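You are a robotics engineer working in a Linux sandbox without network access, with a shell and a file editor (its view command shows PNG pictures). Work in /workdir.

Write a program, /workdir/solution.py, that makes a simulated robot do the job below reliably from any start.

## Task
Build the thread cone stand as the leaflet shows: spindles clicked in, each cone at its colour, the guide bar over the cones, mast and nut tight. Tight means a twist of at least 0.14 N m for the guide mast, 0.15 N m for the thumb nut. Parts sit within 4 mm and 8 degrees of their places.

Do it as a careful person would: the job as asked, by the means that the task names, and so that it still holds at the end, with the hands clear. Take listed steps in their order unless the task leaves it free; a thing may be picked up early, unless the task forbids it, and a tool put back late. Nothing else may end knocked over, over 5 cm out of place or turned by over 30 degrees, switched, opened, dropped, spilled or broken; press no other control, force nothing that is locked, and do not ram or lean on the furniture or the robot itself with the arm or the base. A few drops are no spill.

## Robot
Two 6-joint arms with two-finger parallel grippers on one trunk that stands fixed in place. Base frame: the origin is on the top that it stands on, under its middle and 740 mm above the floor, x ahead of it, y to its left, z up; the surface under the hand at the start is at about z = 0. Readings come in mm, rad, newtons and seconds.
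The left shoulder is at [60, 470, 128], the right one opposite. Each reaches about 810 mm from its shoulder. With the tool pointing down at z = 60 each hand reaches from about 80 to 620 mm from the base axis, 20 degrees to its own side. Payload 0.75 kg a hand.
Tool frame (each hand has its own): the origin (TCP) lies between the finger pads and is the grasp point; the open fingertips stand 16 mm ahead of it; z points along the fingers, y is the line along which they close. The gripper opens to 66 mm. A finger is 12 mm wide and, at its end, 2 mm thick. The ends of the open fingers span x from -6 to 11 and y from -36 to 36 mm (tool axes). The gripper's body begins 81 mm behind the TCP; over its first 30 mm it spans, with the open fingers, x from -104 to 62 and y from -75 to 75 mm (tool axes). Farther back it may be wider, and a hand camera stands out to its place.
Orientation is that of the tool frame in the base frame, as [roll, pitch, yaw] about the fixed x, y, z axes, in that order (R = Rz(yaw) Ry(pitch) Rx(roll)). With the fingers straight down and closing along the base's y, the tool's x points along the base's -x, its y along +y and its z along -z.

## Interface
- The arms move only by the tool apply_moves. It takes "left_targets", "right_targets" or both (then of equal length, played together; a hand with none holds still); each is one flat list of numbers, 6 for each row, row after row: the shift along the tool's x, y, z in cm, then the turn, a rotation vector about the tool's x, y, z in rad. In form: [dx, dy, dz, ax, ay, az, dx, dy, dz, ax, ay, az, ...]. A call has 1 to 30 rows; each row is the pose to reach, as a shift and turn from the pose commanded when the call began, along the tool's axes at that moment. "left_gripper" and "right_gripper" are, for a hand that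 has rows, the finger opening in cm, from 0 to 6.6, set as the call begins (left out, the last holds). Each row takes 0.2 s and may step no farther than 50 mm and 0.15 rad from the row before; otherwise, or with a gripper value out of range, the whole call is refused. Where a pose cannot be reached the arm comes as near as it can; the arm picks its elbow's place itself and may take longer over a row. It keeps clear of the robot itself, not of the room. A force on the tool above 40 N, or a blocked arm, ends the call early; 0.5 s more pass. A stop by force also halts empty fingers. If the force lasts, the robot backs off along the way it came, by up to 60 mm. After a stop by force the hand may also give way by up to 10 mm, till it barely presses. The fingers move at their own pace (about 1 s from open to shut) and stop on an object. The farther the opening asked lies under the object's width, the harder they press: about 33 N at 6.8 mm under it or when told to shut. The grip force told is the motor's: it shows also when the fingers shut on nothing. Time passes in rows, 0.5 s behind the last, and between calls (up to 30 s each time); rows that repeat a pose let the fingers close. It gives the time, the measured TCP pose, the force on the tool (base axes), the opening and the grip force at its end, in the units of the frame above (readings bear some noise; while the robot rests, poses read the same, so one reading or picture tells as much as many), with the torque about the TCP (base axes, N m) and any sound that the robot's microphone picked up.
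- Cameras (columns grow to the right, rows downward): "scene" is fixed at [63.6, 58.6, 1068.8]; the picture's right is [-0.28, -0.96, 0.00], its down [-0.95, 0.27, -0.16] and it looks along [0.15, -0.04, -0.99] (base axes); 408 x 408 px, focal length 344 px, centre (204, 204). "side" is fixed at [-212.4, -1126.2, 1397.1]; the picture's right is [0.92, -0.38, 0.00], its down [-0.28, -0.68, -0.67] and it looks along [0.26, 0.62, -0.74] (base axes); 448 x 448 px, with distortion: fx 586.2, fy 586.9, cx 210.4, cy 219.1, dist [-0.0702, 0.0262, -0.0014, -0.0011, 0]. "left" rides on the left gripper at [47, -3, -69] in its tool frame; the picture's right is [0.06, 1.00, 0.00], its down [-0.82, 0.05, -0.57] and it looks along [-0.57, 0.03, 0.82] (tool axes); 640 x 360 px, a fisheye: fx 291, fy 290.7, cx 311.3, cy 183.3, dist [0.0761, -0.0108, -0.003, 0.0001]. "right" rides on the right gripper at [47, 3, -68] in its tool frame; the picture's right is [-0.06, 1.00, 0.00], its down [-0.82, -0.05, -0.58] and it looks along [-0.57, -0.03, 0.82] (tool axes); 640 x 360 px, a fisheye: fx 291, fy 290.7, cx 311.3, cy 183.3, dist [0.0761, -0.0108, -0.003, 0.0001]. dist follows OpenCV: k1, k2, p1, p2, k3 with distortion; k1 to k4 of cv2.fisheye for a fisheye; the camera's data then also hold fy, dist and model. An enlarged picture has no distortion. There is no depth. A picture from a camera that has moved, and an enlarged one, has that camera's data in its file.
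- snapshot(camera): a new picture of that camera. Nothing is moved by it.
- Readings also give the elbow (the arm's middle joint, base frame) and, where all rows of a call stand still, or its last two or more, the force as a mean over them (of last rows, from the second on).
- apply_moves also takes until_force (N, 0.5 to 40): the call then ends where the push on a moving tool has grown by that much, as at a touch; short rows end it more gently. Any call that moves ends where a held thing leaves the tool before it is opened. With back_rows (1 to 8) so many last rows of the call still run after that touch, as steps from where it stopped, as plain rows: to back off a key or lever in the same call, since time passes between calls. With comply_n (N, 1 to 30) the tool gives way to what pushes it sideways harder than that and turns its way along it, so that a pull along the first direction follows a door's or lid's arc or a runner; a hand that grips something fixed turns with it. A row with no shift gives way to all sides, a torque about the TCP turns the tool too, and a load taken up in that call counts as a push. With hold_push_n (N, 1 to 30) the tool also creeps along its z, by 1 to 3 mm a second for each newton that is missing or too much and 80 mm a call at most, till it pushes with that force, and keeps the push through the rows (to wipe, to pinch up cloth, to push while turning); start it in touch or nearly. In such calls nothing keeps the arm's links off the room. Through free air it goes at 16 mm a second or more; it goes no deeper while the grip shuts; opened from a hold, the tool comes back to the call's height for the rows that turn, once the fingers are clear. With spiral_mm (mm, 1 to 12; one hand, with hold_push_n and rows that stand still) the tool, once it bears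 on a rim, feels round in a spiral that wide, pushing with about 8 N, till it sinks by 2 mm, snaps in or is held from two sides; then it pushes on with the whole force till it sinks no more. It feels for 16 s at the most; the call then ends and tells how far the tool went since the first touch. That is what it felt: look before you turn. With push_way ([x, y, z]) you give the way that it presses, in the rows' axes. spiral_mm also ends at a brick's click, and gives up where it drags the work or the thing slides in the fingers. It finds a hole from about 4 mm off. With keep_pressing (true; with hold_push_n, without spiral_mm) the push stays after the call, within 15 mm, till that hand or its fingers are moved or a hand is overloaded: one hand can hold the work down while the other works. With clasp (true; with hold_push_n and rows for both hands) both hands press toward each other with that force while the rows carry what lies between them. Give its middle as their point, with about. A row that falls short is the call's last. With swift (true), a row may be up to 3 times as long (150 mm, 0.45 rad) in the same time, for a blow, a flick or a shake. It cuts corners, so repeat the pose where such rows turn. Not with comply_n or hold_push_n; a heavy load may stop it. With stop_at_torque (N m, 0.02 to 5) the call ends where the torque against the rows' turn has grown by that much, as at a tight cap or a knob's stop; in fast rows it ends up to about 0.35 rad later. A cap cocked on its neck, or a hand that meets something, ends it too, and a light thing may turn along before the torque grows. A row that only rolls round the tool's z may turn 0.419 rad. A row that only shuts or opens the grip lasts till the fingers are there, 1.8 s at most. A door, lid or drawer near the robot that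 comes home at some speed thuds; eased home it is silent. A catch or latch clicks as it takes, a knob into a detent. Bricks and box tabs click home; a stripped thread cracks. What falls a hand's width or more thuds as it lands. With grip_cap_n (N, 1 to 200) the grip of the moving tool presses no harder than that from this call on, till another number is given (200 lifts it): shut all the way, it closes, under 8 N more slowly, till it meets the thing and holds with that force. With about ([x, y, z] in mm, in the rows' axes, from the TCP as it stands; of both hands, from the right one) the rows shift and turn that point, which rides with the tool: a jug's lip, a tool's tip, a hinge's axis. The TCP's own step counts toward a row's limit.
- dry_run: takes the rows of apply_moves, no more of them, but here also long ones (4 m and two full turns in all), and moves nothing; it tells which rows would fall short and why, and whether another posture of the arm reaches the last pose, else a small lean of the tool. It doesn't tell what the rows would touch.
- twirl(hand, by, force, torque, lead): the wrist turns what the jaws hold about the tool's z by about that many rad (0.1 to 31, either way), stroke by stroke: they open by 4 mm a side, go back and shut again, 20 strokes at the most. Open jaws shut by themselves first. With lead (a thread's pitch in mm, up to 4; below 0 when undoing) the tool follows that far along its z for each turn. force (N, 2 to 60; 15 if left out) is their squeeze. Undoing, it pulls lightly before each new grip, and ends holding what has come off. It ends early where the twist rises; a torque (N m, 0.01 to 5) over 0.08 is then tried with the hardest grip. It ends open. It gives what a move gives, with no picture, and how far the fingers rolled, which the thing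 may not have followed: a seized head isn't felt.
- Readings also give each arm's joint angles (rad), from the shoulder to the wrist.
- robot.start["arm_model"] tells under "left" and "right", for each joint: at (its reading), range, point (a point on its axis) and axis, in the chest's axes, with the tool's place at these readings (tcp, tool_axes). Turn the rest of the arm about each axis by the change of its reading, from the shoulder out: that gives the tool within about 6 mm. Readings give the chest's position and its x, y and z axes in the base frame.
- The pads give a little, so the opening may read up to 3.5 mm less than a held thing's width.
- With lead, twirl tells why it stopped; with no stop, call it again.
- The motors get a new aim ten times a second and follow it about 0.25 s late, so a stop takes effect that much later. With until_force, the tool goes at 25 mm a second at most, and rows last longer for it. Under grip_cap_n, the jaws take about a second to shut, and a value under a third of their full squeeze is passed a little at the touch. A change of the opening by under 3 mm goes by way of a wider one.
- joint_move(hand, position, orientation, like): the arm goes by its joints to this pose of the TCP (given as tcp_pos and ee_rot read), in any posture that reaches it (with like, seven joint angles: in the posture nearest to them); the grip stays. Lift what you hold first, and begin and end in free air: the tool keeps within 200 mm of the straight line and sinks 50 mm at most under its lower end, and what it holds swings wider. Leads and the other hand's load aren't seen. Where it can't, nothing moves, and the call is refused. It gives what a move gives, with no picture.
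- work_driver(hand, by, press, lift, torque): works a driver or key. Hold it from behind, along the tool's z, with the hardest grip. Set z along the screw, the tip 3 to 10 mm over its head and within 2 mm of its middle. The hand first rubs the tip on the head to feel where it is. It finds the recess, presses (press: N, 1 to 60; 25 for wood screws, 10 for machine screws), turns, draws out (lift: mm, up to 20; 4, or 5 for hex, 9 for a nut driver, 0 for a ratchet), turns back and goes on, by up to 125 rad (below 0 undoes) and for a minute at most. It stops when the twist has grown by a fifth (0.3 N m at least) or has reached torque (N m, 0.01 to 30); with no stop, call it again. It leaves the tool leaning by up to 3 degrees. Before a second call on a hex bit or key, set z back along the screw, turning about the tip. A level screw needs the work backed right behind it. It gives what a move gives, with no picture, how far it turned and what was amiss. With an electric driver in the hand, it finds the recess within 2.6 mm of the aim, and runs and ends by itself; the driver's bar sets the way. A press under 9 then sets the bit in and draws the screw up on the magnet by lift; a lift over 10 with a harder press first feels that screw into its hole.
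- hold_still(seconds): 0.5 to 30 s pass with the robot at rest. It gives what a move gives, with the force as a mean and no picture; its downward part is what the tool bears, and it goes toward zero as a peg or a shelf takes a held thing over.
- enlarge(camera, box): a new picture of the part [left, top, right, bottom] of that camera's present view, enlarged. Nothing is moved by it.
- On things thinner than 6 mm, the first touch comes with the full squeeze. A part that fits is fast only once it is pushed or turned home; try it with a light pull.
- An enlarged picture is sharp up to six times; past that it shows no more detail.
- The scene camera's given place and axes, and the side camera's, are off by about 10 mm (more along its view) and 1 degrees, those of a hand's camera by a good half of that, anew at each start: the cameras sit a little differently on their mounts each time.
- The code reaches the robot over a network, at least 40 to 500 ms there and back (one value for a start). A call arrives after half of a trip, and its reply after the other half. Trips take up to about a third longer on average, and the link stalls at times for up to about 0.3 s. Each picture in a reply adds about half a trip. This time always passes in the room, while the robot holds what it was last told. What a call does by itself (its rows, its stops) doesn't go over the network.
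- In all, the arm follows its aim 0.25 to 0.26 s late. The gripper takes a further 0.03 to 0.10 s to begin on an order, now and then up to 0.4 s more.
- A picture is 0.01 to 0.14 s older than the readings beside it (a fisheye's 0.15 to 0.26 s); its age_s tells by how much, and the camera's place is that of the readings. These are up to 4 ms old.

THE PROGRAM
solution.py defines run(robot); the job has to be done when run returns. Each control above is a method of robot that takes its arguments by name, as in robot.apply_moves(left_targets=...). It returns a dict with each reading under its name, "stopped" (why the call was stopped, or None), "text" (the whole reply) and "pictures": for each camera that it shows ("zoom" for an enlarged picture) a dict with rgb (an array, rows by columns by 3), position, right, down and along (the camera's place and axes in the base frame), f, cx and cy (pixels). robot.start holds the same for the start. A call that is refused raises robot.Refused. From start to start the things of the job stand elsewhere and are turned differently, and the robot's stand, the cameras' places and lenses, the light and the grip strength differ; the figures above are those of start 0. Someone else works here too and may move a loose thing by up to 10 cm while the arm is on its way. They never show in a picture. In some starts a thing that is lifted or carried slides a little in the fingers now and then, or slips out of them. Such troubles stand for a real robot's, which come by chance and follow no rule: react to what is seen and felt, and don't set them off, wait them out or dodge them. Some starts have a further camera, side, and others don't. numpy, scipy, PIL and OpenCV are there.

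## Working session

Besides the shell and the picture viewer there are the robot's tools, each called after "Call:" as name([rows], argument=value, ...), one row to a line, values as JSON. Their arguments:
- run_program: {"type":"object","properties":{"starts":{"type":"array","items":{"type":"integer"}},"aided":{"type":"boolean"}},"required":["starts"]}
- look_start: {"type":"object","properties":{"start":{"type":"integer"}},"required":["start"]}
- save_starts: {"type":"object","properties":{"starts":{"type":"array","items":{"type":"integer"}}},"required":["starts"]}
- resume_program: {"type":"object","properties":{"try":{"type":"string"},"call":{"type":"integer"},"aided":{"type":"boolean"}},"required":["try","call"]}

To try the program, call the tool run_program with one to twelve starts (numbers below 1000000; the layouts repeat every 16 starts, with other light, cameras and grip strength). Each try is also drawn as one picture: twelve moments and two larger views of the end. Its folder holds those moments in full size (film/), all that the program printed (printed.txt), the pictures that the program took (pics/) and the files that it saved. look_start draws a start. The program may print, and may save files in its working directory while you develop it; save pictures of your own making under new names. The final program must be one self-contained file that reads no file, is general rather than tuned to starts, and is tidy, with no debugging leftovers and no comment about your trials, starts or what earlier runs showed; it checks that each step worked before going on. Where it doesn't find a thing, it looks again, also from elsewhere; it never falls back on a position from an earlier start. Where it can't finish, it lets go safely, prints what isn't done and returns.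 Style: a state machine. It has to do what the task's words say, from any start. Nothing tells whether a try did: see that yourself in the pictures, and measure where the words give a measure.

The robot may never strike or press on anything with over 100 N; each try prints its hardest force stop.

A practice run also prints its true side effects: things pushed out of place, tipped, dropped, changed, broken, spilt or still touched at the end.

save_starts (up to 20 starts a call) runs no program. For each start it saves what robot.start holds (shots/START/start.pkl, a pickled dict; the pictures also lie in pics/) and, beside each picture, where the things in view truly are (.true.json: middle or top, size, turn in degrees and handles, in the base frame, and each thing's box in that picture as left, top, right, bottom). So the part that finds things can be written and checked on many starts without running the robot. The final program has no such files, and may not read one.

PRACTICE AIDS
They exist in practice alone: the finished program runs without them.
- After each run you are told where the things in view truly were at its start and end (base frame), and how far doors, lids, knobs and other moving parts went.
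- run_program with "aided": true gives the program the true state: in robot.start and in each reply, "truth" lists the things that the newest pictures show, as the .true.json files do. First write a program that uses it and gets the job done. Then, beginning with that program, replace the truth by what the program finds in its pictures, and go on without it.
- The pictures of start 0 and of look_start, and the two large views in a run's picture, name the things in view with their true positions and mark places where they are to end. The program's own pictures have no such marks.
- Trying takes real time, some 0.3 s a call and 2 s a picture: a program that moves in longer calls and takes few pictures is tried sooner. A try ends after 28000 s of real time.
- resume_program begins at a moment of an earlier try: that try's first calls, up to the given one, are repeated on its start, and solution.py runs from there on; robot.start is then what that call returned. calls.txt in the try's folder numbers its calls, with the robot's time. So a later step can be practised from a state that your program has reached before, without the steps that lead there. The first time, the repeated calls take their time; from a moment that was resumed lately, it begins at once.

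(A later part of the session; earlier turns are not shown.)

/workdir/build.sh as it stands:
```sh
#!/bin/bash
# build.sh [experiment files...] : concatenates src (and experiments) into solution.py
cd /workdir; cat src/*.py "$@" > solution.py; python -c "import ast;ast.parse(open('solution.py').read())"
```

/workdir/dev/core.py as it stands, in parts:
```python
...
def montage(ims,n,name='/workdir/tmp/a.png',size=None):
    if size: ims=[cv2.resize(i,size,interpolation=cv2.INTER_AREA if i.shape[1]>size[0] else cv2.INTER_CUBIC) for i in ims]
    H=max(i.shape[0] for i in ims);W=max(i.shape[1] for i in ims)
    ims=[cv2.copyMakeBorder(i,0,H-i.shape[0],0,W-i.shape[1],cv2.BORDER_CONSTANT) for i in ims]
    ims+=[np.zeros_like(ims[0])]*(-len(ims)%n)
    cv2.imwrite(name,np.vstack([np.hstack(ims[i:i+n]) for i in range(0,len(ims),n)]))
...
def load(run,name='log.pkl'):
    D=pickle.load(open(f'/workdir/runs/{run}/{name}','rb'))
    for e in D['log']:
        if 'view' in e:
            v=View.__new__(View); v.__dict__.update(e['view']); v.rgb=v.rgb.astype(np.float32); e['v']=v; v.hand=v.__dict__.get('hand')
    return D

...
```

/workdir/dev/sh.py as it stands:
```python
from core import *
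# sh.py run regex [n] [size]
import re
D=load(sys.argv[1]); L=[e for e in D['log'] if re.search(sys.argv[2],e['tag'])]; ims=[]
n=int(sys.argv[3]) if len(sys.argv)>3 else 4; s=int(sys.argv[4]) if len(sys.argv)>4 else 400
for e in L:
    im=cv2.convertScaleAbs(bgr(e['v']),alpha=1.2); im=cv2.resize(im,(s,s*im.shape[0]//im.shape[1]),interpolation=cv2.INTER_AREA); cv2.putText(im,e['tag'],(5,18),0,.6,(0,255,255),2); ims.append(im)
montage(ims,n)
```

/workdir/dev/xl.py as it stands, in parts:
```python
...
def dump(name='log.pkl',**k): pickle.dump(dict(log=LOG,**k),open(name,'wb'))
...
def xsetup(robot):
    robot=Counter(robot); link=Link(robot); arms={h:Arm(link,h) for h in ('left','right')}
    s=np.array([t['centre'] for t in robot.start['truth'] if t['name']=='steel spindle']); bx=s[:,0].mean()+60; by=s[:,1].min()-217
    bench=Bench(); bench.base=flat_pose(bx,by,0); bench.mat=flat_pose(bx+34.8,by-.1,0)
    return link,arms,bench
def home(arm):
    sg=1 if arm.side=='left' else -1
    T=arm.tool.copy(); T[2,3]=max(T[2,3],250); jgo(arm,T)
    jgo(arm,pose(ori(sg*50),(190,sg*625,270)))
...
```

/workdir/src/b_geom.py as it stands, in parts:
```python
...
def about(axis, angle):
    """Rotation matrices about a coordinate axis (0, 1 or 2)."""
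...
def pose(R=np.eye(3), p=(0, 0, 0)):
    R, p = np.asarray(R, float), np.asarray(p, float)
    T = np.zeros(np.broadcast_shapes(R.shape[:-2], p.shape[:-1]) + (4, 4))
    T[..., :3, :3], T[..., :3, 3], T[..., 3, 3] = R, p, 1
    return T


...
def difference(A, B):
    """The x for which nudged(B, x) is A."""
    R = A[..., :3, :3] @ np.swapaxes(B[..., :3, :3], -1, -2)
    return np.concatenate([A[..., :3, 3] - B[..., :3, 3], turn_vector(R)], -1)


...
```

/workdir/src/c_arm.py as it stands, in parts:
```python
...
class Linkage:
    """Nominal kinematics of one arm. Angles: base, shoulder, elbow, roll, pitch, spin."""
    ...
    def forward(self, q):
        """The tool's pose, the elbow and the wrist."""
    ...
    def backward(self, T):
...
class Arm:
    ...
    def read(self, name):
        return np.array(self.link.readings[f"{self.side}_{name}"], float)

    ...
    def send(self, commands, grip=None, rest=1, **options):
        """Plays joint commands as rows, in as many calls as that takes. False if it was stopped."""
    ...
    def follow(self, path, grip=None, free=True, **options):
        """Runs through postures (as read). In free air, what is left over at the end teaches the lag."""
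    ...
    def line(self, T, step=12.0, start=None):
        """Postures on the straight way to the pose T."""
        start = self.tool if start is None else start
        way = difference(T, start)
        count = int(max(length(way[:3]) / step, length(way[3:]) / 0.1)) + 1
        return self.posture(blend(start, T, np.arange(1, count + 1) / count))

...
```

```bash
cd /workdir && cat dev/x5.py dev/x6.py dev/x7.py; cat runs/016_start4/printed.txt | cut -c1-260 | head -70; ls runs/016_start4; head -c 1500 runs/016_start4/calls.txt
```

```text
def run(robot):
    link,arms,bench=xsetup(robot); bx,by=bench.base[:2,3]; robot=link.robot
    for a in arms.values(): home(a)
    th=robot.snapshot(camera='scene')['truth']
    def get(n): return [t for t in th if n in t['name']]
    a=arms['left']; xcal(a,bench)
    checkpoint('cal',link,(link,arms,bench,th))
    try:
        mast=get('mast')[0]; B=truth_blocks(robot,bench,[t for t in th if t is not mast])
        hold=xpick(a,bench,B,(*mast['centre'][:2],9),146,0,45,'mast',up=50,lift=50)
        hold=xhold(a,bench,MAST,hold,'h0')
        ref=(bx,by,25)
        m,G=best(a,B,places(hold,(bx,by,41)),45,rod(hold,12,167),up=20)
        m.go(a.posture(shifted(G,20*UP))); a.glide(G,4); hold=xhold(a,bench,MAST,hold,'h1')
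        xalign(a,bench,hold,(bx,by,39))
        sink(a,8); say('touch',a,hold,ref); h2=xhold(a,bench,MAST,hold,'h2'); print((a.last.hand[0]@h2)[:3,3]-ref,tru(robot,'mast','left'))
        checkpoint('on',link,(link,arms,bench,th,hold))
        push(a,6,8); say('push',a,hold,ref); h2=xhold(a,bench,MAST,hold,'h3'); print((a.last.hand[0]@h2)[:3,3]-ref,tru(robot,'mast','left'))
        for by_ in (-2.5,2.5,2.5):
            link.call('apply_moves',left_targets=np.array([[0,0,0,0,0,by_*(i+1)/12] for i in range(12)]).ravel().tolist(),hold_push_n=6); a.forget_command(); say('turn',a,hold,ref,True)
            h2=xhold(a,bench,MAST,hold,'h4',wide=2); print((a.last.hand[0]@h2)[:3,3]-ref,tru(robot,'mast','left'))
    finally: dump()
def run(robot):
    link,arms,bench,th,hold=restore('/workdir/runs/014_start4/ck_tw.pkl',robot); robot=link.robot; a=arms['left']; bx,by=bench.base[:2,3]; ref=(bx,by,25)
    def where():
        v=xlook(a,bench,tag='tw',learn=False); T=pose(p=(bx,by,27)); z=xzoom(a,bench,MAST,T,'twz'); T,s,_=fit_shape(MAST,T,freedom(T,T[:3,3],np.diag([1,1,3.]),np.eye(3)[:2]*.01),[z]); print('   ',T[:3,3]-ref,np.degrees(T[:2,2]),round(s,2),v.hand[0][:3,3]-ref,tru(robot,'mast','left'))
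    try:
        for i in range(7):
            spin(a,-2.8); a.fingers(0,rows=5); say('grip',a,None,ref); ok=spin(a,2.8,stop_at_torque=.1); say(f'turned {a.q[5]:.2f}',a,None,ref); 
            if not ok: break
            a.fingers(36,rows=3); where()
        print(link.readings['text'][-400:]); checkpoint('seat',link,(link,arms,bench,th,hold)); L=[]
        for i in range(25):
            if a.command[5]>2.9: break
            spin(a,a.command[5]+.04); L.append(f"{a.q[5]:.3f}:{a.read('ft_torque')[2]:.2f}"); 
            if 'sound' in link.readings['text']: print(link.readings['text'][-200:])
        print(*L); say('end',a,None,ref); where()
    finally: dump()
def run(robot):
    link,arms,bench,th,hold=restore('/workdir/runs/015_start4/ck_seat.pkl',robot); robot=link.robot; a=arms['left']; bx,by=bench.base[:2,3]
    def get(n): return [t for t in th if n in t['name']]
    try:
        spin(a,a.command[5]+.2,.05); a.fingers(45); a.glide(shifted(a.tool,60*UP),6); get('mast')[0].update(centre=[bx,by,109],foot_top_z=[25,192])
        for k,(y,h,lean) in enumerate(((-118,50,35),(-50,62,-25),(50,62,20),(118,66,0))):
            t=sorted([t for t in get('spindle') if t['centre'][0]<bx-30],key=lambda t:t['centre'][1])[0]; B=truth_blocks(robot,bench,[o for o in th if o is not t])
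            hold=xpick2(a,bench,B,SPINDLE,pose(p=(*t['centre'][:2],13)),h,lean,24,f's{k}',lift=30,up=30,sd=(.5,.5,.3),rot=.03,z0=17)
            ref=(bx,by+y,25); m,G=best(a,B,places(hold,(bx,by+y,31)),24,placed(hold,SPINDLE.balls())[2:],up=20)
            m.go(a.posture(shifted(G,20*UP))); a.glide(G,4); hold=xhold(a,bench,SPINDLE,hold,f's{k}_h1')
            xalign(a,bench,hold,(bx,by+y,27.5))
            sink(a,9,3); say('touch',a,hold,ref); v=xlook(a,bench,tag='t',learn=False); xzoom(a,bench,SPINDLE,v.hand[0]@hold,f's{k}_tz',0,30); print('   ',(v.hand[0]@hold)[:3,3]-ref)
            for f in (6,12,20):
                push(a,f,6); say(f'push{f}',a,hold,ref)
                if 'click' in link.readings['text']: print(link.readings['text'][-150:]); break
            v=xlook(a,bench,tag='t',learn=False); xzoom(a,bench,SPINDLE,v.hand[0]@hold,f's{k}_pz',0,30); print('   ',(v.hand[0]@hold)[:3,3]-ref)
            a.fingers(24); a.glide(shifted(a.tool,50*UP),5); print([x for x in tru(robot,'spindle','left') if abs(x[0][1]-by-y)<20]); t.update(centre=[bx,by+y,53])
        checkpoint('sp',link,(link,arms,bench,th,hold))
    finally: dump()
  best room 11.7 q [-0.7  0.3  1.9 -0.1  1.6  2.9]
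  find s0_over 0.74 [-0.1 -0.2 -0.2] [ 1.1 -0.6]
  align [-1.6 -2.8 -5.2]0.2 [-0.5 -3.   0.1]0.7 [ 1.1 -0.3  0.8]0.8 [-0.9 -0.6  0.3]0.6
shut t=251 p=[261.6 274.8  67.6] ax=[-29.   17.7] F=[ 4.9 -4.1 -0.4] Mz=0.02 w=4.9 g=30.1  
lifted t=253 p=[260.2 275.8  96.5] ax=[-28.8  17.4] F=[-0.1 -0.8 -3.3] Mz=0.01 w=4.9 g=30.3  
  hold s0_up score 0.70 moved [ 0.2  0.8 -1. ] [-0.5  0.   0.3] sd [0.13, 0.08, 0.09]
  best room 18.3 q [-1.3  0.6  1.3  0.6  0.9 -1.3]
  hold s0_h1 score 0.73 moved [ 0.1 -0.1  0.6] [-0.2  0.2  0.1] sd [0.13, 0.07, 0.05]
  align [ 2.3 -2.7 -1.5]0.4 [ 1.6 -3.2  2.3]0.6 [ 0.8 -1.1  1.2]0.4 [-0.5  0.6 -0.6]0.5 [ 0.8 -2.4  2.7]0.6 [ 1.7 -1.8  1.7]0.4 [ 1.7 -0.7  1.1]0.4 [ 0.9  0.9 -1. ]0.5 [ 0.9 -2.3  2.9]0.3 [ 1.  -2.3  3. ]0.4
touch t=292 p=[0.6 2.6 0.1] ax=[ 0.7 -0.5] F=[-1.6  6.3 -2.1] Mz=-0.10 w=4.9 g=29.3 stopped in row 8 (left hand): the force on the tool changed by as much 
    [-0.8  2.8  0.6]
push6 t=295 p=[ 1.8 -0.7 -9. ] ax=[ 0.6 -0.2] F=[-1.3  3.8  1.1] Mz=0.12 w=4.9 g=30.2  
push12 t=297 p=[  5.8  -3.5 -12.9] ax=[-0.5  0.2] F=[-1.7  3.5  9. ] Mz=0.10 w=4.6 g=30.1  
push20 t=299 p=[ 11.1  -6.8 -14.9] ax=[-1.6  0.8] F=[-1.5  6.7 16.4] Mz=0.07 w=5.1 g=30.1  
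    [ 10.3  -5.7 -15.1]
[([320.0, -58.0, 54.0], 0, 85.0)]
  best room 23.5 q [-0.7  0.1  2.1 -0.   1.4 -0.1]
Traceback (most recent call last):
  File "solution.py", line 1295, in run
    hold=xpick2(a,bench,B,SPINDLE,pose(p=(*t['centre'][:2],13)),h,lean,24,f's{k}',lift=30,up=30,sd=(.5,.5,.3),rot=.03,z0=17)
  File "solution.py", line 1282, in xpick2
    m.go(arm.posture(shifted(G,up*UP)),opening); T=xfind(arm,bench,shape,T,tag+'_over',**k); G=T@g
    ~~~~^^^^^^^^^^^^^^^^^^^^^^^^^^^^^^^^^^^^^^^
  File "solution.py", line 913, in go
    corners, rows = self.route(goal), []
                    ~~~~~~~~~~^^^^^^
  File "solution.py", line 909, in route
    raise Trouble(f"the {self.arm.side} arm finds no free way")
<run_path>.Trouble: the left arm finds no free way
calls.txt
film
film.png
log.pkl
pics
printed.txt
solution.py
1 1.3 s apply_moves
2 5.8 s apply_moves
3 7.2 s apply_moves
4 10.3 s apply_moves
5 10.6 s snapshot
6 16.2 s apply_moves
7 16.6 s snapshot
8 20.6 s apply_moves
9 20.9 s snapshot
10 24.4 s apply_moves
11 24.7 s snapshot
12 29.1 s apply_moves
13 29.5 s snapshot
14 35.2 s apply_moves
15 35.5 s snapshot
16 42.6 s apply_moves
17 43.0 s snapshot
18 45.3 s apply_moves
19 49.2 s apply_moves
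20 49.5 s snapshot
21 52.1 s apply_moves
22 52.4 s snapshot
23 54.4 s apply_moves
24 55.7 s apply_moves
25 56.9 s apply_moves
26 59.8 s apply_moves
27 60.1 s snapshot
28 60.8 s enlarge
29 63.8 s apply_moves
30 64.2 s snapshot
31 64.8 s enlarge
32 65.3 s snapshot
33 65.9 s enlarge
34 73.4 s apply_moves
35 74.4 s apply_moves
36 76.5 s apply_moves
37 76.8 s snapshot
38 77.4 s enlarge
39 78.0 s snapshot
40 79.5 s apply_moves
41 79.8 s snapshot
42 81.3 s apply_moves
43 81.6 s snapshot
44 83.1 s apply_moves
45 83.5 s snapshot
46 85.5 s apply_moves
47 85.8 s snapshot
48 86.3 s enlarge
49 87.1 s snapshot
50 89.7 s apply_moves
51 91.9 s apply_moves
52 92.2 s snapshot
53 94.0 s apply_moves
54 94.3 s snapshot
55 95.8 s apply_moves
56 96.2 s snapshot
57 97.7 s apply_moves
58 98.0 s snapshot
59 99.5 s apply_moves
60 99.8 s snapshot
61 105.3 s apply_moves
62 107.6 s apply_moves
63 114.5 s apply_moves
64 118.4 s apply_moves
65 120.0 s apply_moves
66 120.3 s snapshot
67 120.9 s enlarge
68 121.6 s snapshot
69 128.6 s apply_moves
70 132.4 s apply_moves
71 134.7 s apply_moves
72 141.5 s apply_moves
73 145.4 s apply_m
```

View /workdir/start0/pics/000_scene.png

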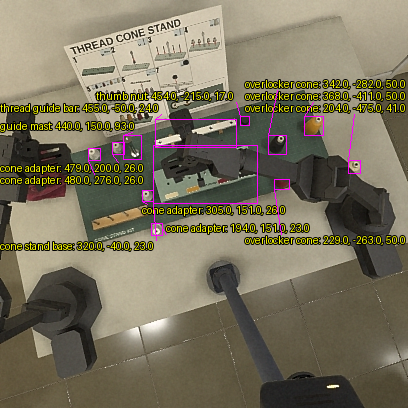

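```bash
cd /workdir/dev && python sh.py 016_start4 's0_(overz|upz|h1z|tz|pz)|^t$' 4 400; ls ../runs/016_start4/pics | head -50; ls ../tmp; ls ../runs/00[2-5]*/pics | head -60
```

```text
137_left.json
137_left.png
138_zoom.json
138_zoom.png
140_left.json
140_left.png
142_left.json
142_left.png
144_left.json
144_left.png
146_left.json
146_left.png
151_left.json
151_left.png
152_zoom.json
152_zoom.png
157_left.json
157_left.png
158_zoom.json
158_zoom.png
159_left.json
159_left.png
161_left.json
161_left.png
163_left.json
163_left.png
166_left.json
166_left.png
168_left.json
168_left.png
170_left.json
170_left.png
172_left.json
172_left.png
174_left.json
174_left.png
176_left.json
176_left.png
178_left.json
178_left.png
182_left.json
182_left.png
183_zoom.json
183_zoom.png
187_left.json
187_left.png
188_zoom.json
188_zoom.png
191_left.json
191_left.png
M.pkl
a.png
b.png
r0.png
res.pkl
res2.pkl
res3.pkl
s0.png
sc_a.png
sc_b.png
../runs/002_start8/pics:
000_left.json
000_left.png
000_right.json
000_right.png
000_scene.json
000_scene.png
000_side.json
000_side.png
001_zoom.json
001_zoom.png
002_zoom.json
002_zoom.png
003_zoom.json
003_zoom.png
004_zoom.json
004_zoom.png
005_zoom.json
005_zoom.png
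006_zoom.json
006_zoom.png
007_zoom.json
007_zoom.png
008_zoom.json
008_zoom.png
010_left.json
010_left.png

../runs/003_start1/pics:
000_left.json
000_left.png
000_right.json
000_right.png
000_scene.json
000_scene.png
000_side.json
000_side.png

../runs/004_start8/pics:
000_left.json
000_left.png
000_right.json
000_right.png
000_scene.json
000_scene.png
000_side.json
000_side.png
006_zoom.json
006_zoom.png
009_zoom.json
009_zoom.png
013_zoom.json
013_zoom.png
016_zoom.json
016_zoom.png
020_zoom.json
020_zoom.png
021_left.json
021_left.png
024_zoom.json
```

View /workdir/tmp/a.png

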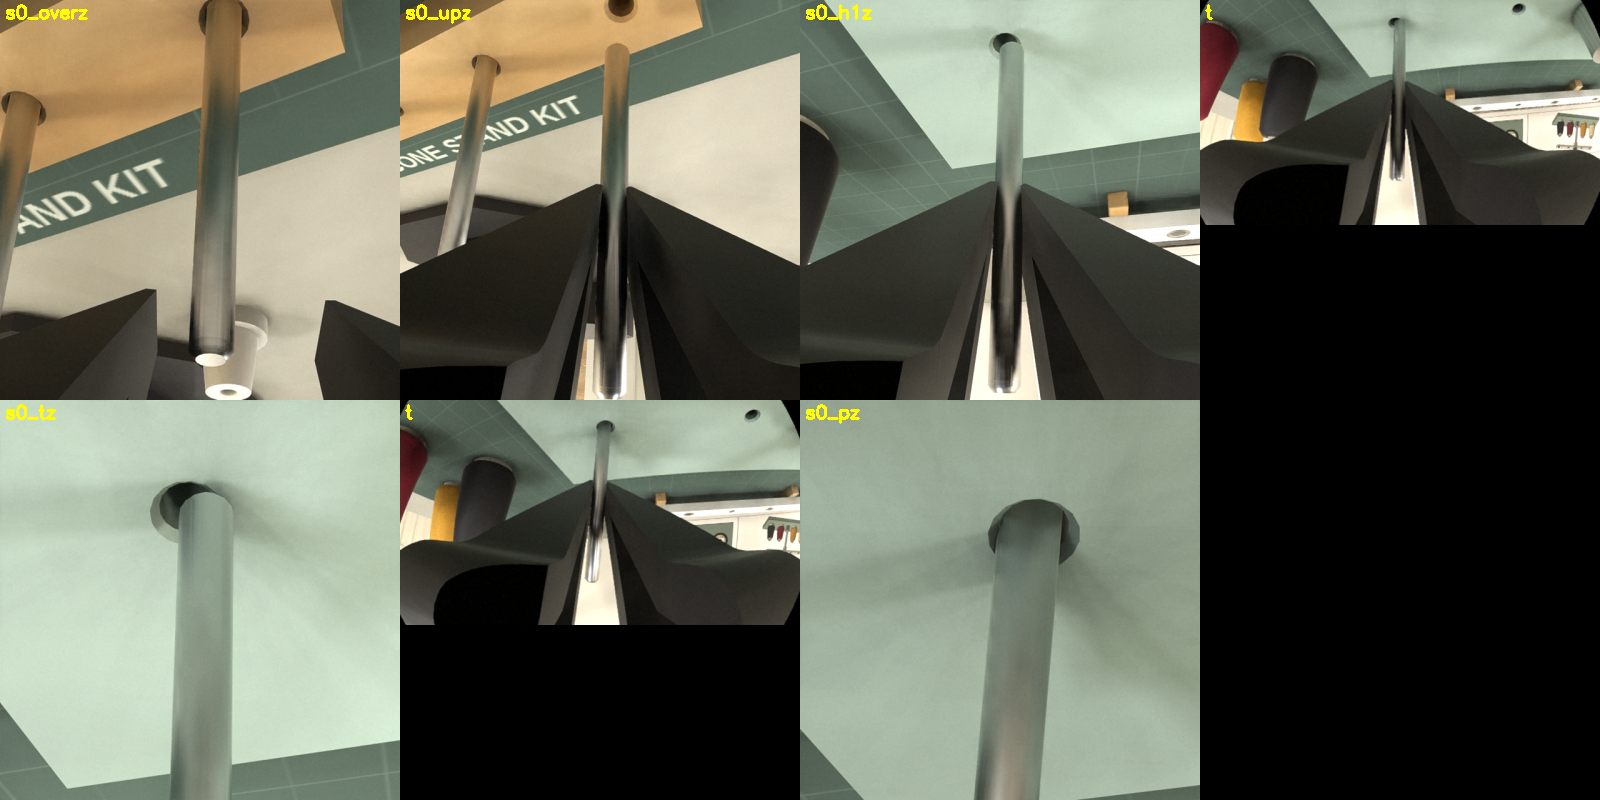

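View /workdir/runs/016_start4/film.png

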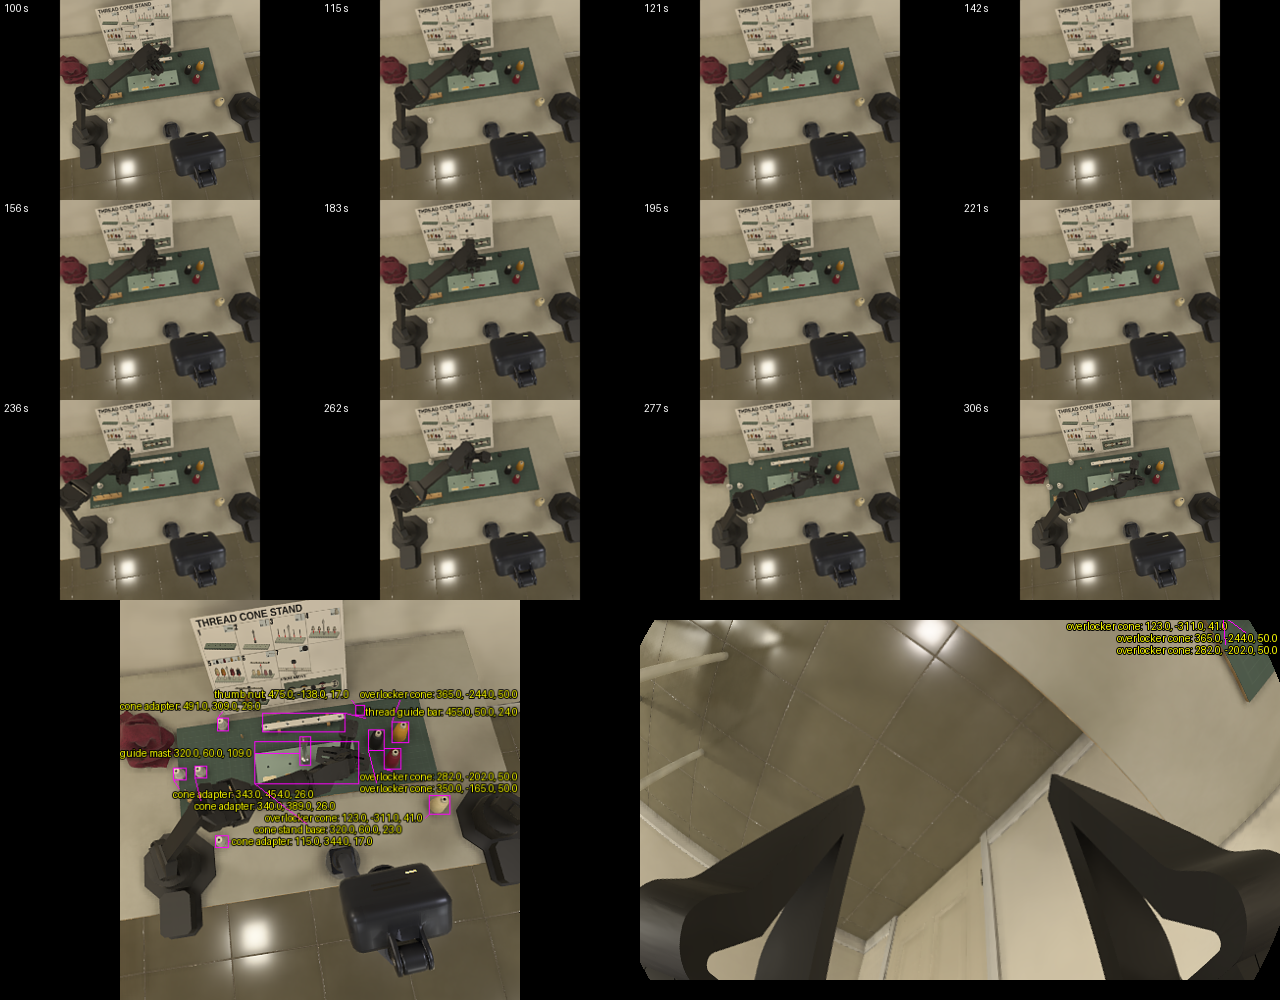

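```bash
cd /workdir; tail -30 runs/016_start4/printed.txt | cut -c1-400 | tail -8; python - <<'E'
import pickle,json,glob
s=pickle.load(open('shots/4/start.pkl','rb'))
print(s.keys()); print(s['text'][:1500])
print(json.load(open(glob.glob('shots/4/pics/*scene.true.json')[0])))
E
```

```text
    m.go(arm.posture(shifted(G,up*UP)),opening); T=xfind(arm,bench,shape,T,tag+'_over',**k); G=T@g
    ~~~~^^^^^^^^^^^^^^^^^^^^^^^^^^^^^^^^^^^^^^^
  File "solution.py", line 913, in go
    corners, rows = self.route(goal), []
                    ~~~~~~~~~~^^^^^^
  File "solution.py", line 909, in route
    raise Trouble(f"the {self.arm.side} arm finds no free way")
<run_path>.Trouble: the left arm finds no free way
dict_keys(['stopped', 'text', 'time_s', 'left_tcp_pos', 'left_ee_rot', 'left_wrist_force', 'left_ft_torque', 'left_width', 'left_finger_force', 'left_joint angles', 'left_elbow', 'right_tcp_pos', 'right_ee_rot', 'right_wrist_force', 'right_ft_torque', 'right_width', 'right_finger_force', 'right_joint angles', 'right_elbow', 'chest position', 'chest axes', 'pictures', 'arm_model'])
time_s: 0.0
left_tcp_pos: [245.0, 339.8, 346.5]
left_ee_rot: [3.138, -0.005, -3.14]
left_wrist_force: [-0.1, 0.8, 0.4]
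left_ft_torque: [0.0, 0.02, 0.04]
left_width: 65.9
left_finger_force: 0.2
left_joint angles: [0.614, -0.356, 0.0, 1.531, 0.0, 1.976, 0.614]
left_elbow: [20.0, 498.0, 430.1]
right_tcp_pos: [396.0, -469.3, 204.2]
right_ee_rot: [3.14, -0.01, 3.14]
right_wrist_force: [-0.3, -0.1, -0.2]
right_ft_torque: [-0.02, 0.0, 0.03]
right_width: 65.9
right_finger_force: 0.0
right_joint angles: [0.002, -0.066, 0.0, 1.728, 0.002, 1.491, 0.002]
right_elbow: [99.8, -469.9, 430.9]
chest position: [-0.0, 0.0, 128.1]
chest axes: [[1.0, 0.0, 0.0], [0.0, 1.0, 0.0], [0.0, 0.0, 1.0]]
{'time_s': 0.0, 'things': [{'name': 'cone adapter', 'centre': [491.0, 309.0, 26.0], 'size': [34.0, 34.0, 34.0], 'yaw': -25.0, 'tilt': 0, 'foot_top_z': [9.0, 43.0], 'box': [99, 120, 110, 133]}, {'name': 'cone adapter', 'centre': [343.0, 454.0, 26.0], 'size': [34.0, 34.0, 34.0], 'yaw': 137.0, 'tilt': 0, 'foot_top_z': [9.0, 43.0], 'box': [54, 171, 67, 184]}, {'name': 'cone adapter', 'centre': [340.0, 389.0, 26.0], 'size': [34.0, 34.0, 34.0], 'yaw': 25.0, 'tilt': 0, 'foot_top_z': [9.0, 43.0], 'box': [76, 169, 88, 181]}, {'name': 'cone adapter', 'centre': [115.0, 344.0, 17.0], 'size': [34.0, 34.0, 34.0], 'yaw': -176.0, 'tilt': 0, 'foot_top_z': [0.0, 34.0], 'box': [97, 240, 110, 252]}, {'name': 'overlocker cone', 'centre': [123.0, -311.0, 41.0], 'size': [47.0, 47.0, 82.0], 'yaw': -87.0, 'tilt': 0, 'foot_top_z': [0.0, 82.0], 'box': [315, 199, 336, 218]}, {'name': 'overlocker cone', 'centre': [365.0, -244.0, 50.0], 'size': [47.0, 47.0, 82.0], 'yaw': -22.0, 'tilt': 0, 'foot_top_z': [9.0, 91.0], 'box': [277, 124, 294, 145]}, {'name': 'overlocker cone', 'centre': [282.0, -202.0, 50.0], 'size': [47.0, 47.0, 82.0], 'yaw': 35.0, 'tilt': 0, 'foot_top_z': [9.0, 91.0], 'box': [269, 151, 286, 172]}, {'name': 'overlocker cone', 'centre':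 [350.0, -165.0, 50.0], 'size': [47.0, 47.0, 82.0], 'yaw': -90.0, 'tilt': 0, 'foot_top_z': [9.0, 91.0], 'box': [253, 132, 269, 153]}, {'name': 'thread guide bar', 'centre': [455.0, 50.0, 24.0], 'size': [264.0, 20.0, 9.0], 'yaw': -90.0, 'tilt': 0, 'foot_top_z': [19.0, 28.0], 'box': [145, 115, 229, 134]}, {'name': 'steel spindle', 'centre': [260.0, 412.0, 53.0], 'size': [6.0, 6.0, 80.0], 'yaw': -90.0, 'tilt': 0, 'foot_top_z': [13.0, 93.0]}, {'name': 'steel spindle', 'centre': [260.0, 367.0, 53.0], 'size': [6.0, 6.0, 80.0], 'yaw': -90.0, 'tilt': 0, 'foot_top_z': [13.0, 93.0]}, {'name': 'steel spindle', 'centre': [260.0, 322.0, 53.0], 'size': [6.0, 6.0, 80.0], 'yaw': -90.0, 'tilt': 0, 'foot_top_z': [13.0, 93.0]}, {'name': 'steel spindle', 'centre': [260.0, 277.0, 53.0], 'size': [6.0, 6.0, 80.0], 'yaw': -90.0, 'tilt': 0, 'foot_top_z': [13.0, 93.0]}, {'name': 'guide mast', 'centre': [440.0, 250.0, 93.0], 'size': [25.0, 25.0, 167.0], 'yaw': -90.0, 'tilt': 0, 'foot_top_z': [9.0, 176.0], 'box': [109, 113, 129, 144]}, {'name': 'thumb nut', 'centre': [475.0, -138.0, 17.0], 'size': [28.0, 28.0, 16.0], 'yaw': -176.0, 'tilt': 0, 'foot_top_z': [9.0, 25.0], 'box': [240, 107, 249, 117]}, {'name': 'cone stand base', 'centre': [320.0, 60.0, 23.0], 'size': [310.0, 100.0, 27.0], 'yaw': -90.0, 'tilt': 0, 'foot_top_z': [9.0, 36.0], 'box': [137, 143, 243, 189]}]}
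```

```bash
cd /workdir/dev && python - <<'E'
from core import *
ims=[cv2.imread(f) for f in sorted(glob.glob('../runs/002_start8/pics/*zoom.png'))]
montage(ims,4,size=(400,400))
E
```

```text
(no output)
```

View /workdir/tmp/a.png

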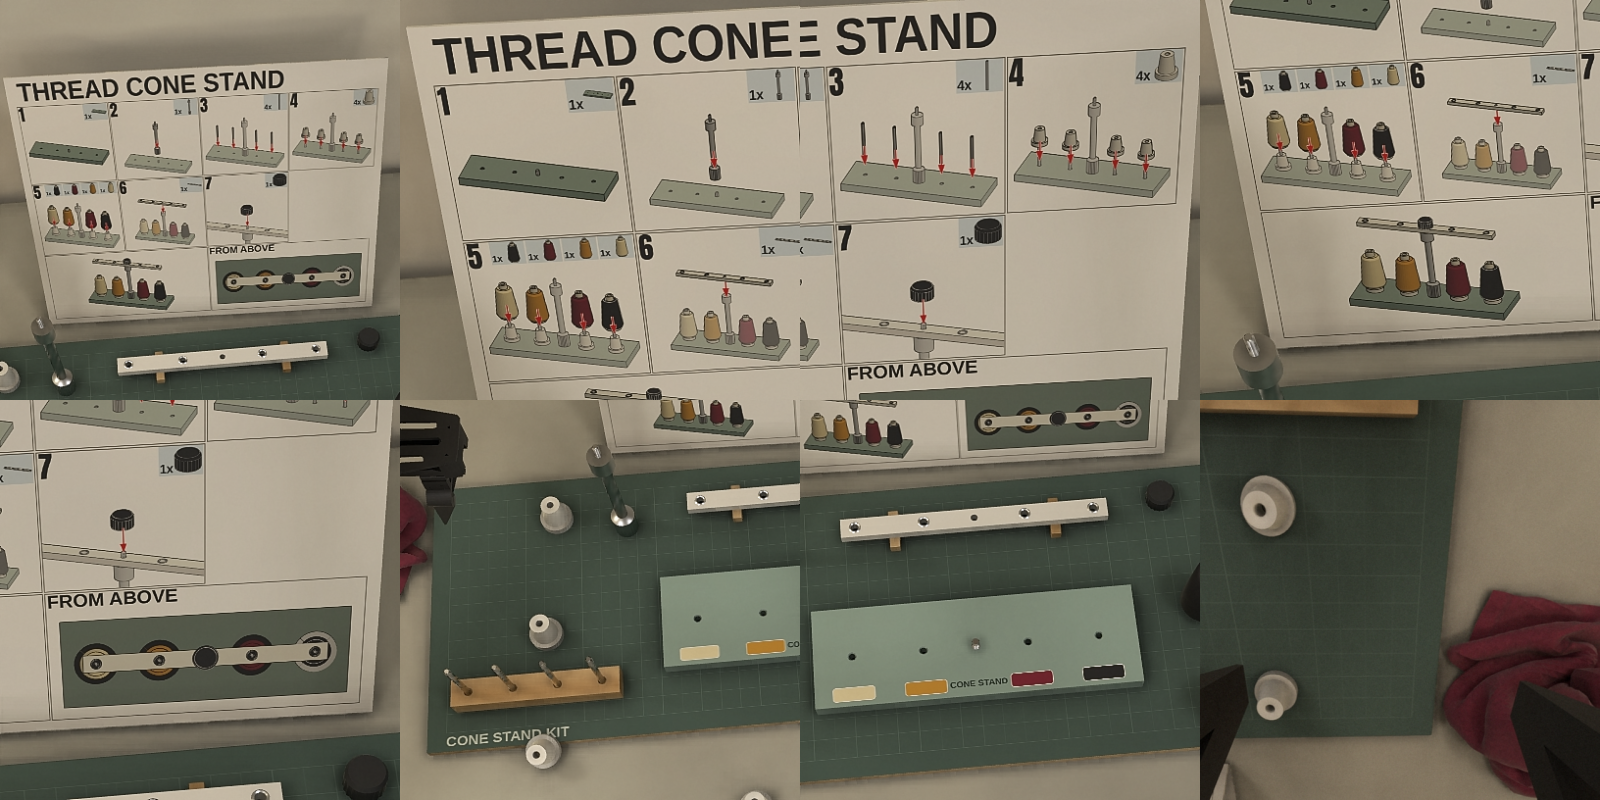

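```bash
cd /workdir && cat > dev/x8.py <<'E'
def run(robot):
    link,arms,bench=xsetup(robot); a=arms['left']; home(arms['right']); R=[]
    def rec(tag): R.append((tag,a.command.copy(),a.q,a.read('tcp_pos'),a.read('ee_rot'),link.readings['time_s']))
    q=np.array([-1.3,.35,1.3,.6,.9,-1.3]); a.follow(a.q+(q-a.q)*np.linspace(0,1,31)[1:,None]); rec('go')
    for j,n in ((1,30),(2,18),(4,16),(0,10)):
        for sg,m in ((1,n//2),(-1,n+6),(1,n+6)):
            for i in range(m):
                c=a.command.copy(); c[j]+=sg*.0015; a.send([c],rest=0); rec(f'j{j}')
    pickle.dump(R,open('sys.pkl','wb'))
E
./build.sh dev/xl.py dev/x8.py
```

```text
(no output)
```

Call:
run_program(starts=[4], aided=true)

```text
start 4: the program ran to its end; ended at 257 s after 237 calls; force stops 0; side effects: none; picture: runs/017_start4/film.png
truly, at the start (base frame, mm): cone adapter middle [491.0, 309.0, 26.0], turned -25.0 degrees; cone adapter middle [343.0, 454.0, 26.0], turned 137.0 degrees; cone adapter middle [340.0, 389.0, 26.0], turned 25.0 degrees; cone adapter middle [115.0, 344.0, 17.0], turned -176.0 degrees; overlocker cone middle [123.0, -311.0, 41.0], turned -87.0 degrees; overlocker cone middle [365.0, -244.0, 50.0], turned -22.0 degrees; overlocker cone middle [282.0, -202.0, 50.0], turned 35.0 degrees; overlocker cone middle [350.0, -165.0, 50.0], turned -90.0 degrees; thread guide bar middle [455.0, 50.0, 24.0], turned -90.0 degrees; steel spindle middle [260.0, 412.0, 53.0], turned -90.0 degrees; steel spindle middle [260.0, 367.0, 53.0], turned -90.0 degrees; steel spindle middle [260.0, 322.0, 53.0], turned -90.0 degrees; steel spindle middle [260.0, 277.0, 53.0], turned -90.0 degrees; guide mast middle [440.0, 250.0, 93.0], turned -90.0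 degrees; thumb nut middle [475.0, -138.0, 17.0], turned -176.0 degrees; cone stand base middle [320.0, 60.0, 23.0], turned -90.0 degrees
truly, at the end (base frame, mm): cone adapter middle [491.0, 309.0, 26.0], turned -25.0 degrees; cone adapter middle [343.0, 454.0, 26.0], turned 137.0 degrees; cone adapter middle [340.0, 389.0, 26.0], turned 25.0 degrees; cone adapter middle [115.0, 344.0, 17.0], turned -176.0 degrees; overlocker cone middle [123.0, -311.0, 41.0], turned -87.0 degrees; overlocker cone middle [365.0, -244.0, 50.0], turned -22.0 degrees; overlocker cone middle [282.0, -202.0, 50.0], turned 35.0 degrees; overlocker cone middle [350.0, -165.0, 50.0], turned -90.0 degrees; thread guide bar middle [455.0, 50.0, 24.0], turned -90.0 degrees; steel spindle middle [260.0, 412.0, 53.0], turned -90.0 degrees; steel spindle middle [260.0, 367.0, 53.0], turned -90.0 degrees; steel spindle middle [260.0, 322.0, 53.0], turned -90.0 degrees; steel spindle middle [260.0, 277.0, 53.0], turned -90.0 degrees; guide mast middle [440.0, 250.0, 93.0], turned -90.0 degrees; thumb nut middle [475.0, -138.0, 17.0], turned -176.0 degrees; cone stand base middle [320.0, 60.0, 23.0], turned -90.0 degrees
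```

```bash
cd /workdir/dev && cat > plot.py <<'E'
import numpy as np,cv2
def plot(series,size=(780,300),title=''):
    im=np.full((size[1],size[0],3),255,np.uint8); cols=[(0,0,200),(200,0,0),(0,150,0),(0,0,0),(200,0,200),(0,160,200),(150,150,0)]
    X=np.concatenate([s[0] for s in series]);Y=np.concatenate([s[1] for s in series]); x0,x1,y0,y1=X.min(),X.max(),Y.min(),Y.max()+1e-9
    f=lambda x,y:(int(40+(x-x0)/(x1-x0)*(size[0]-50)),int(size[1]-15-(y-y0)/(y1-y0)*(size[1]-35)))
    st=10**np.floor(np.log10((y1-y0)/3)); st*=1 if (y1-y0)/st<12 else 2 if (y1-y0)/st<22 else 5
    for y in np.arange(np.ceil(y0/st)*st,y1,st): cv2.line(im,f(x0,y),f(x1,y),(220,220,220)); cv2.putText(im,'%g'%round(y,4),(0,f(x0,y)[1]+4),0,.4,(0,0,0))
    for (x,y),c in zip(series,cols*3):
        P=[f(a,b) for a,b in zip(x,y)]
        for a,b in zip(P,P[1:]): cv2.line(im,a,b,c)
        for a in P: cv2.circle(im,a,2,c,-1)
    cv2.putText(im,title,(50,14),0,.5,(0,0,0)); return im
E
python - <<'E'
from core import *
from plot import plot
R=pickle.load(open('../runs/017_start4/sys.pkl','rb'))
s=pickle.load(open('../shots/4/start.pkl','rb')); L=Linkage(s['arm_model']['left'],np.array(s['chest position']))
ims=[]
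for j in (1,2,4,0):
    r=[x for x in R if x[0]==f'j{j}']; c=np.array([x[1] for x in r]); q=np.array([x[2] for x in r]); n=np.arange(len(r))
    q2=np.array([L.backward(pose(Rotation.from_euler('xyz',x[4]).as_matrix(),x[3])) for x in r])
    ims.append(plot([(n,(c[:,j]-q[0,j])*1e3),(n,(q[:,j]-q[0,j])*1e3),(n,(q2[:,j]-q[0,j])*1e3)],title=f'joint {j} cmd red, read blue, tcp green'))
    ims.append(plot([(n,(q[:,k]-q[0,k])*1e3+k*.2) for k in range(6) if k!=j],title='others'))
montage(ims,2)
E
```

```text
(no output)
```

View /workdir/tmp/a.png

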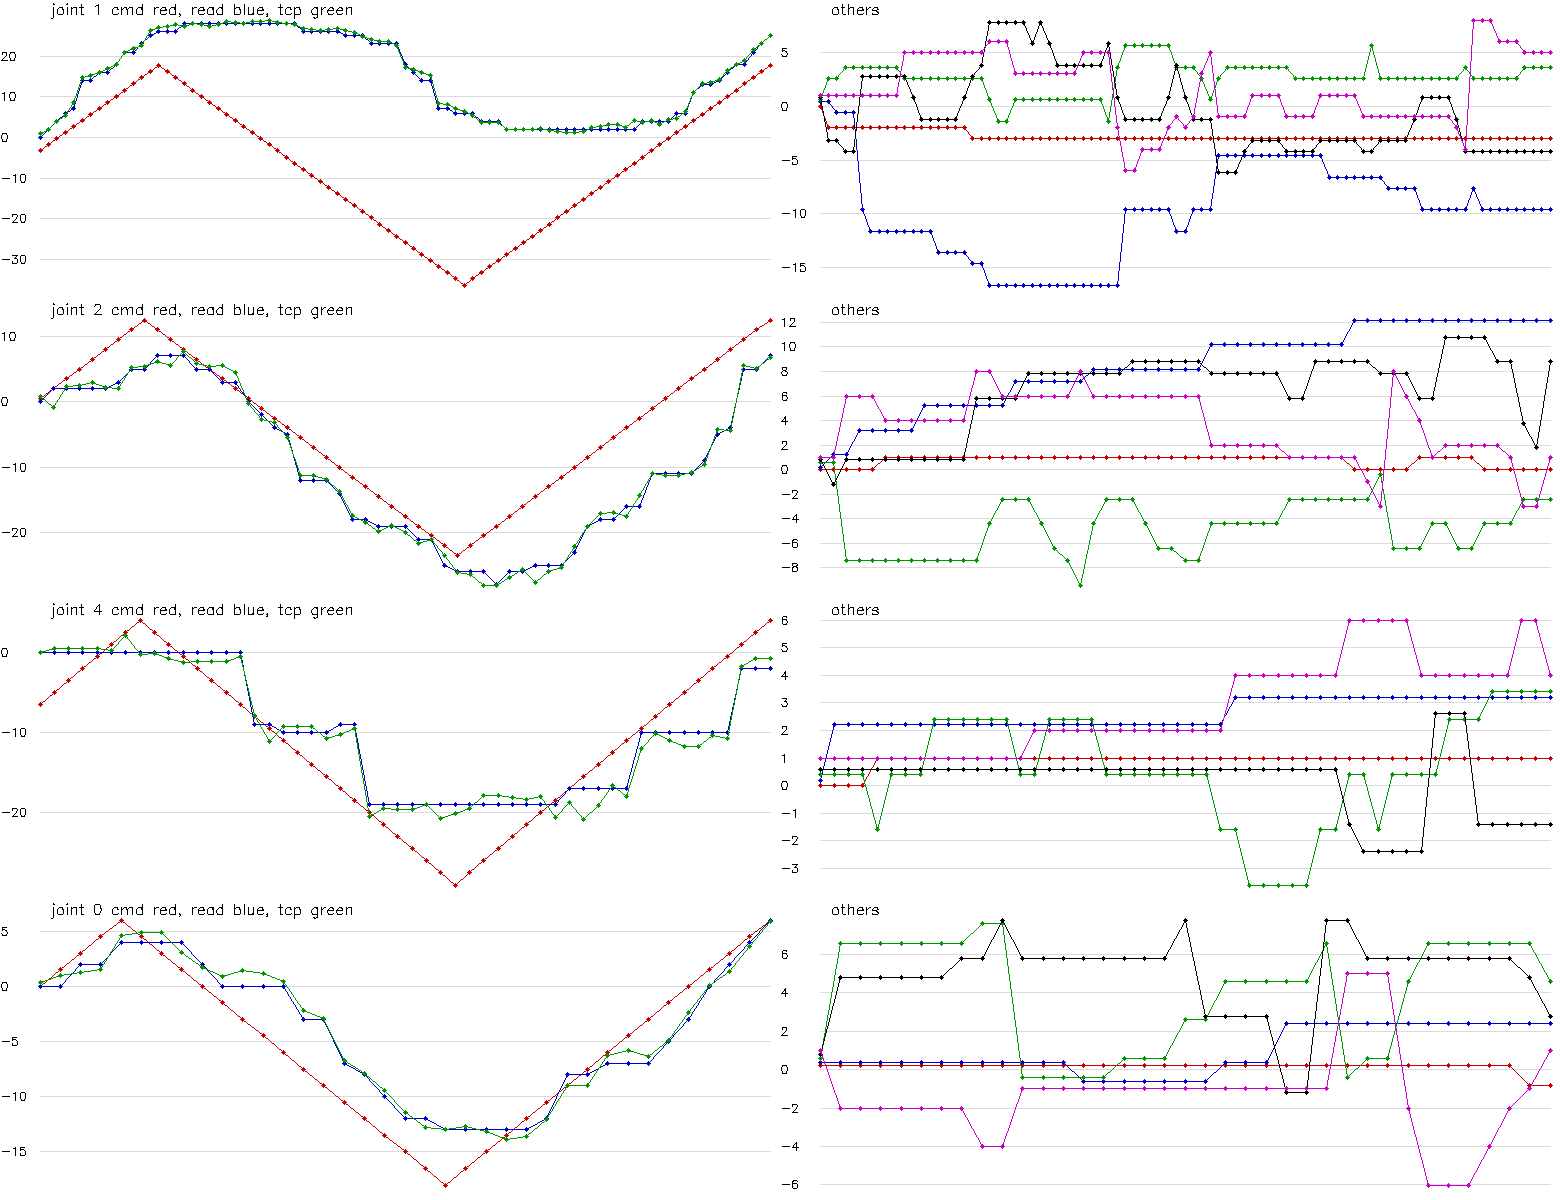

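```bash
cd /workdir/dev && python - <<'E'
from core import *
from plot import plot
R=pickle.load(open('../runs/017_start4/sys.pkl','rb'))
s=pickle.load(open('../shots/4/start.pkl','rb')); L=Linkage(s['arm_model']['left'],np.array(s['chest position']))
ims=[]
for j in (1,2,4,0):
    r=[x for x in R if x[0]==f'j{j}']; c=np.array([x[1] for x in r]); q=np.array([x[2] for x in r]); n=np.arange(len(r))
    Tc=L.forward(c)[0]; Tq=L.forward(q)[0]; Tr=np.array([pose(Rotation.from_euler('xyz',x[4]).as_matrix(),x[3]) for x in r])
    dc=difference(Tc,Tc[0]); dq=difference(Tr,Tr[0]); B=about(2,q[0,0])
    ims.append(plot([(n,(dq[:,:3]@B)[:,k]) for k in range(3)]+[(n,(dc[:,:3]@B)[:,k]) for k in range(3)],title=f'joint {j} pos radial red, tang blue, z green'))
    ims.append(plot([(n,((dq-dc)[:,3:]@B)[:,k]*1e3) for k in range(3)],title='rot err'))
montage(ims,2)
E
```

```text
(no output)
```

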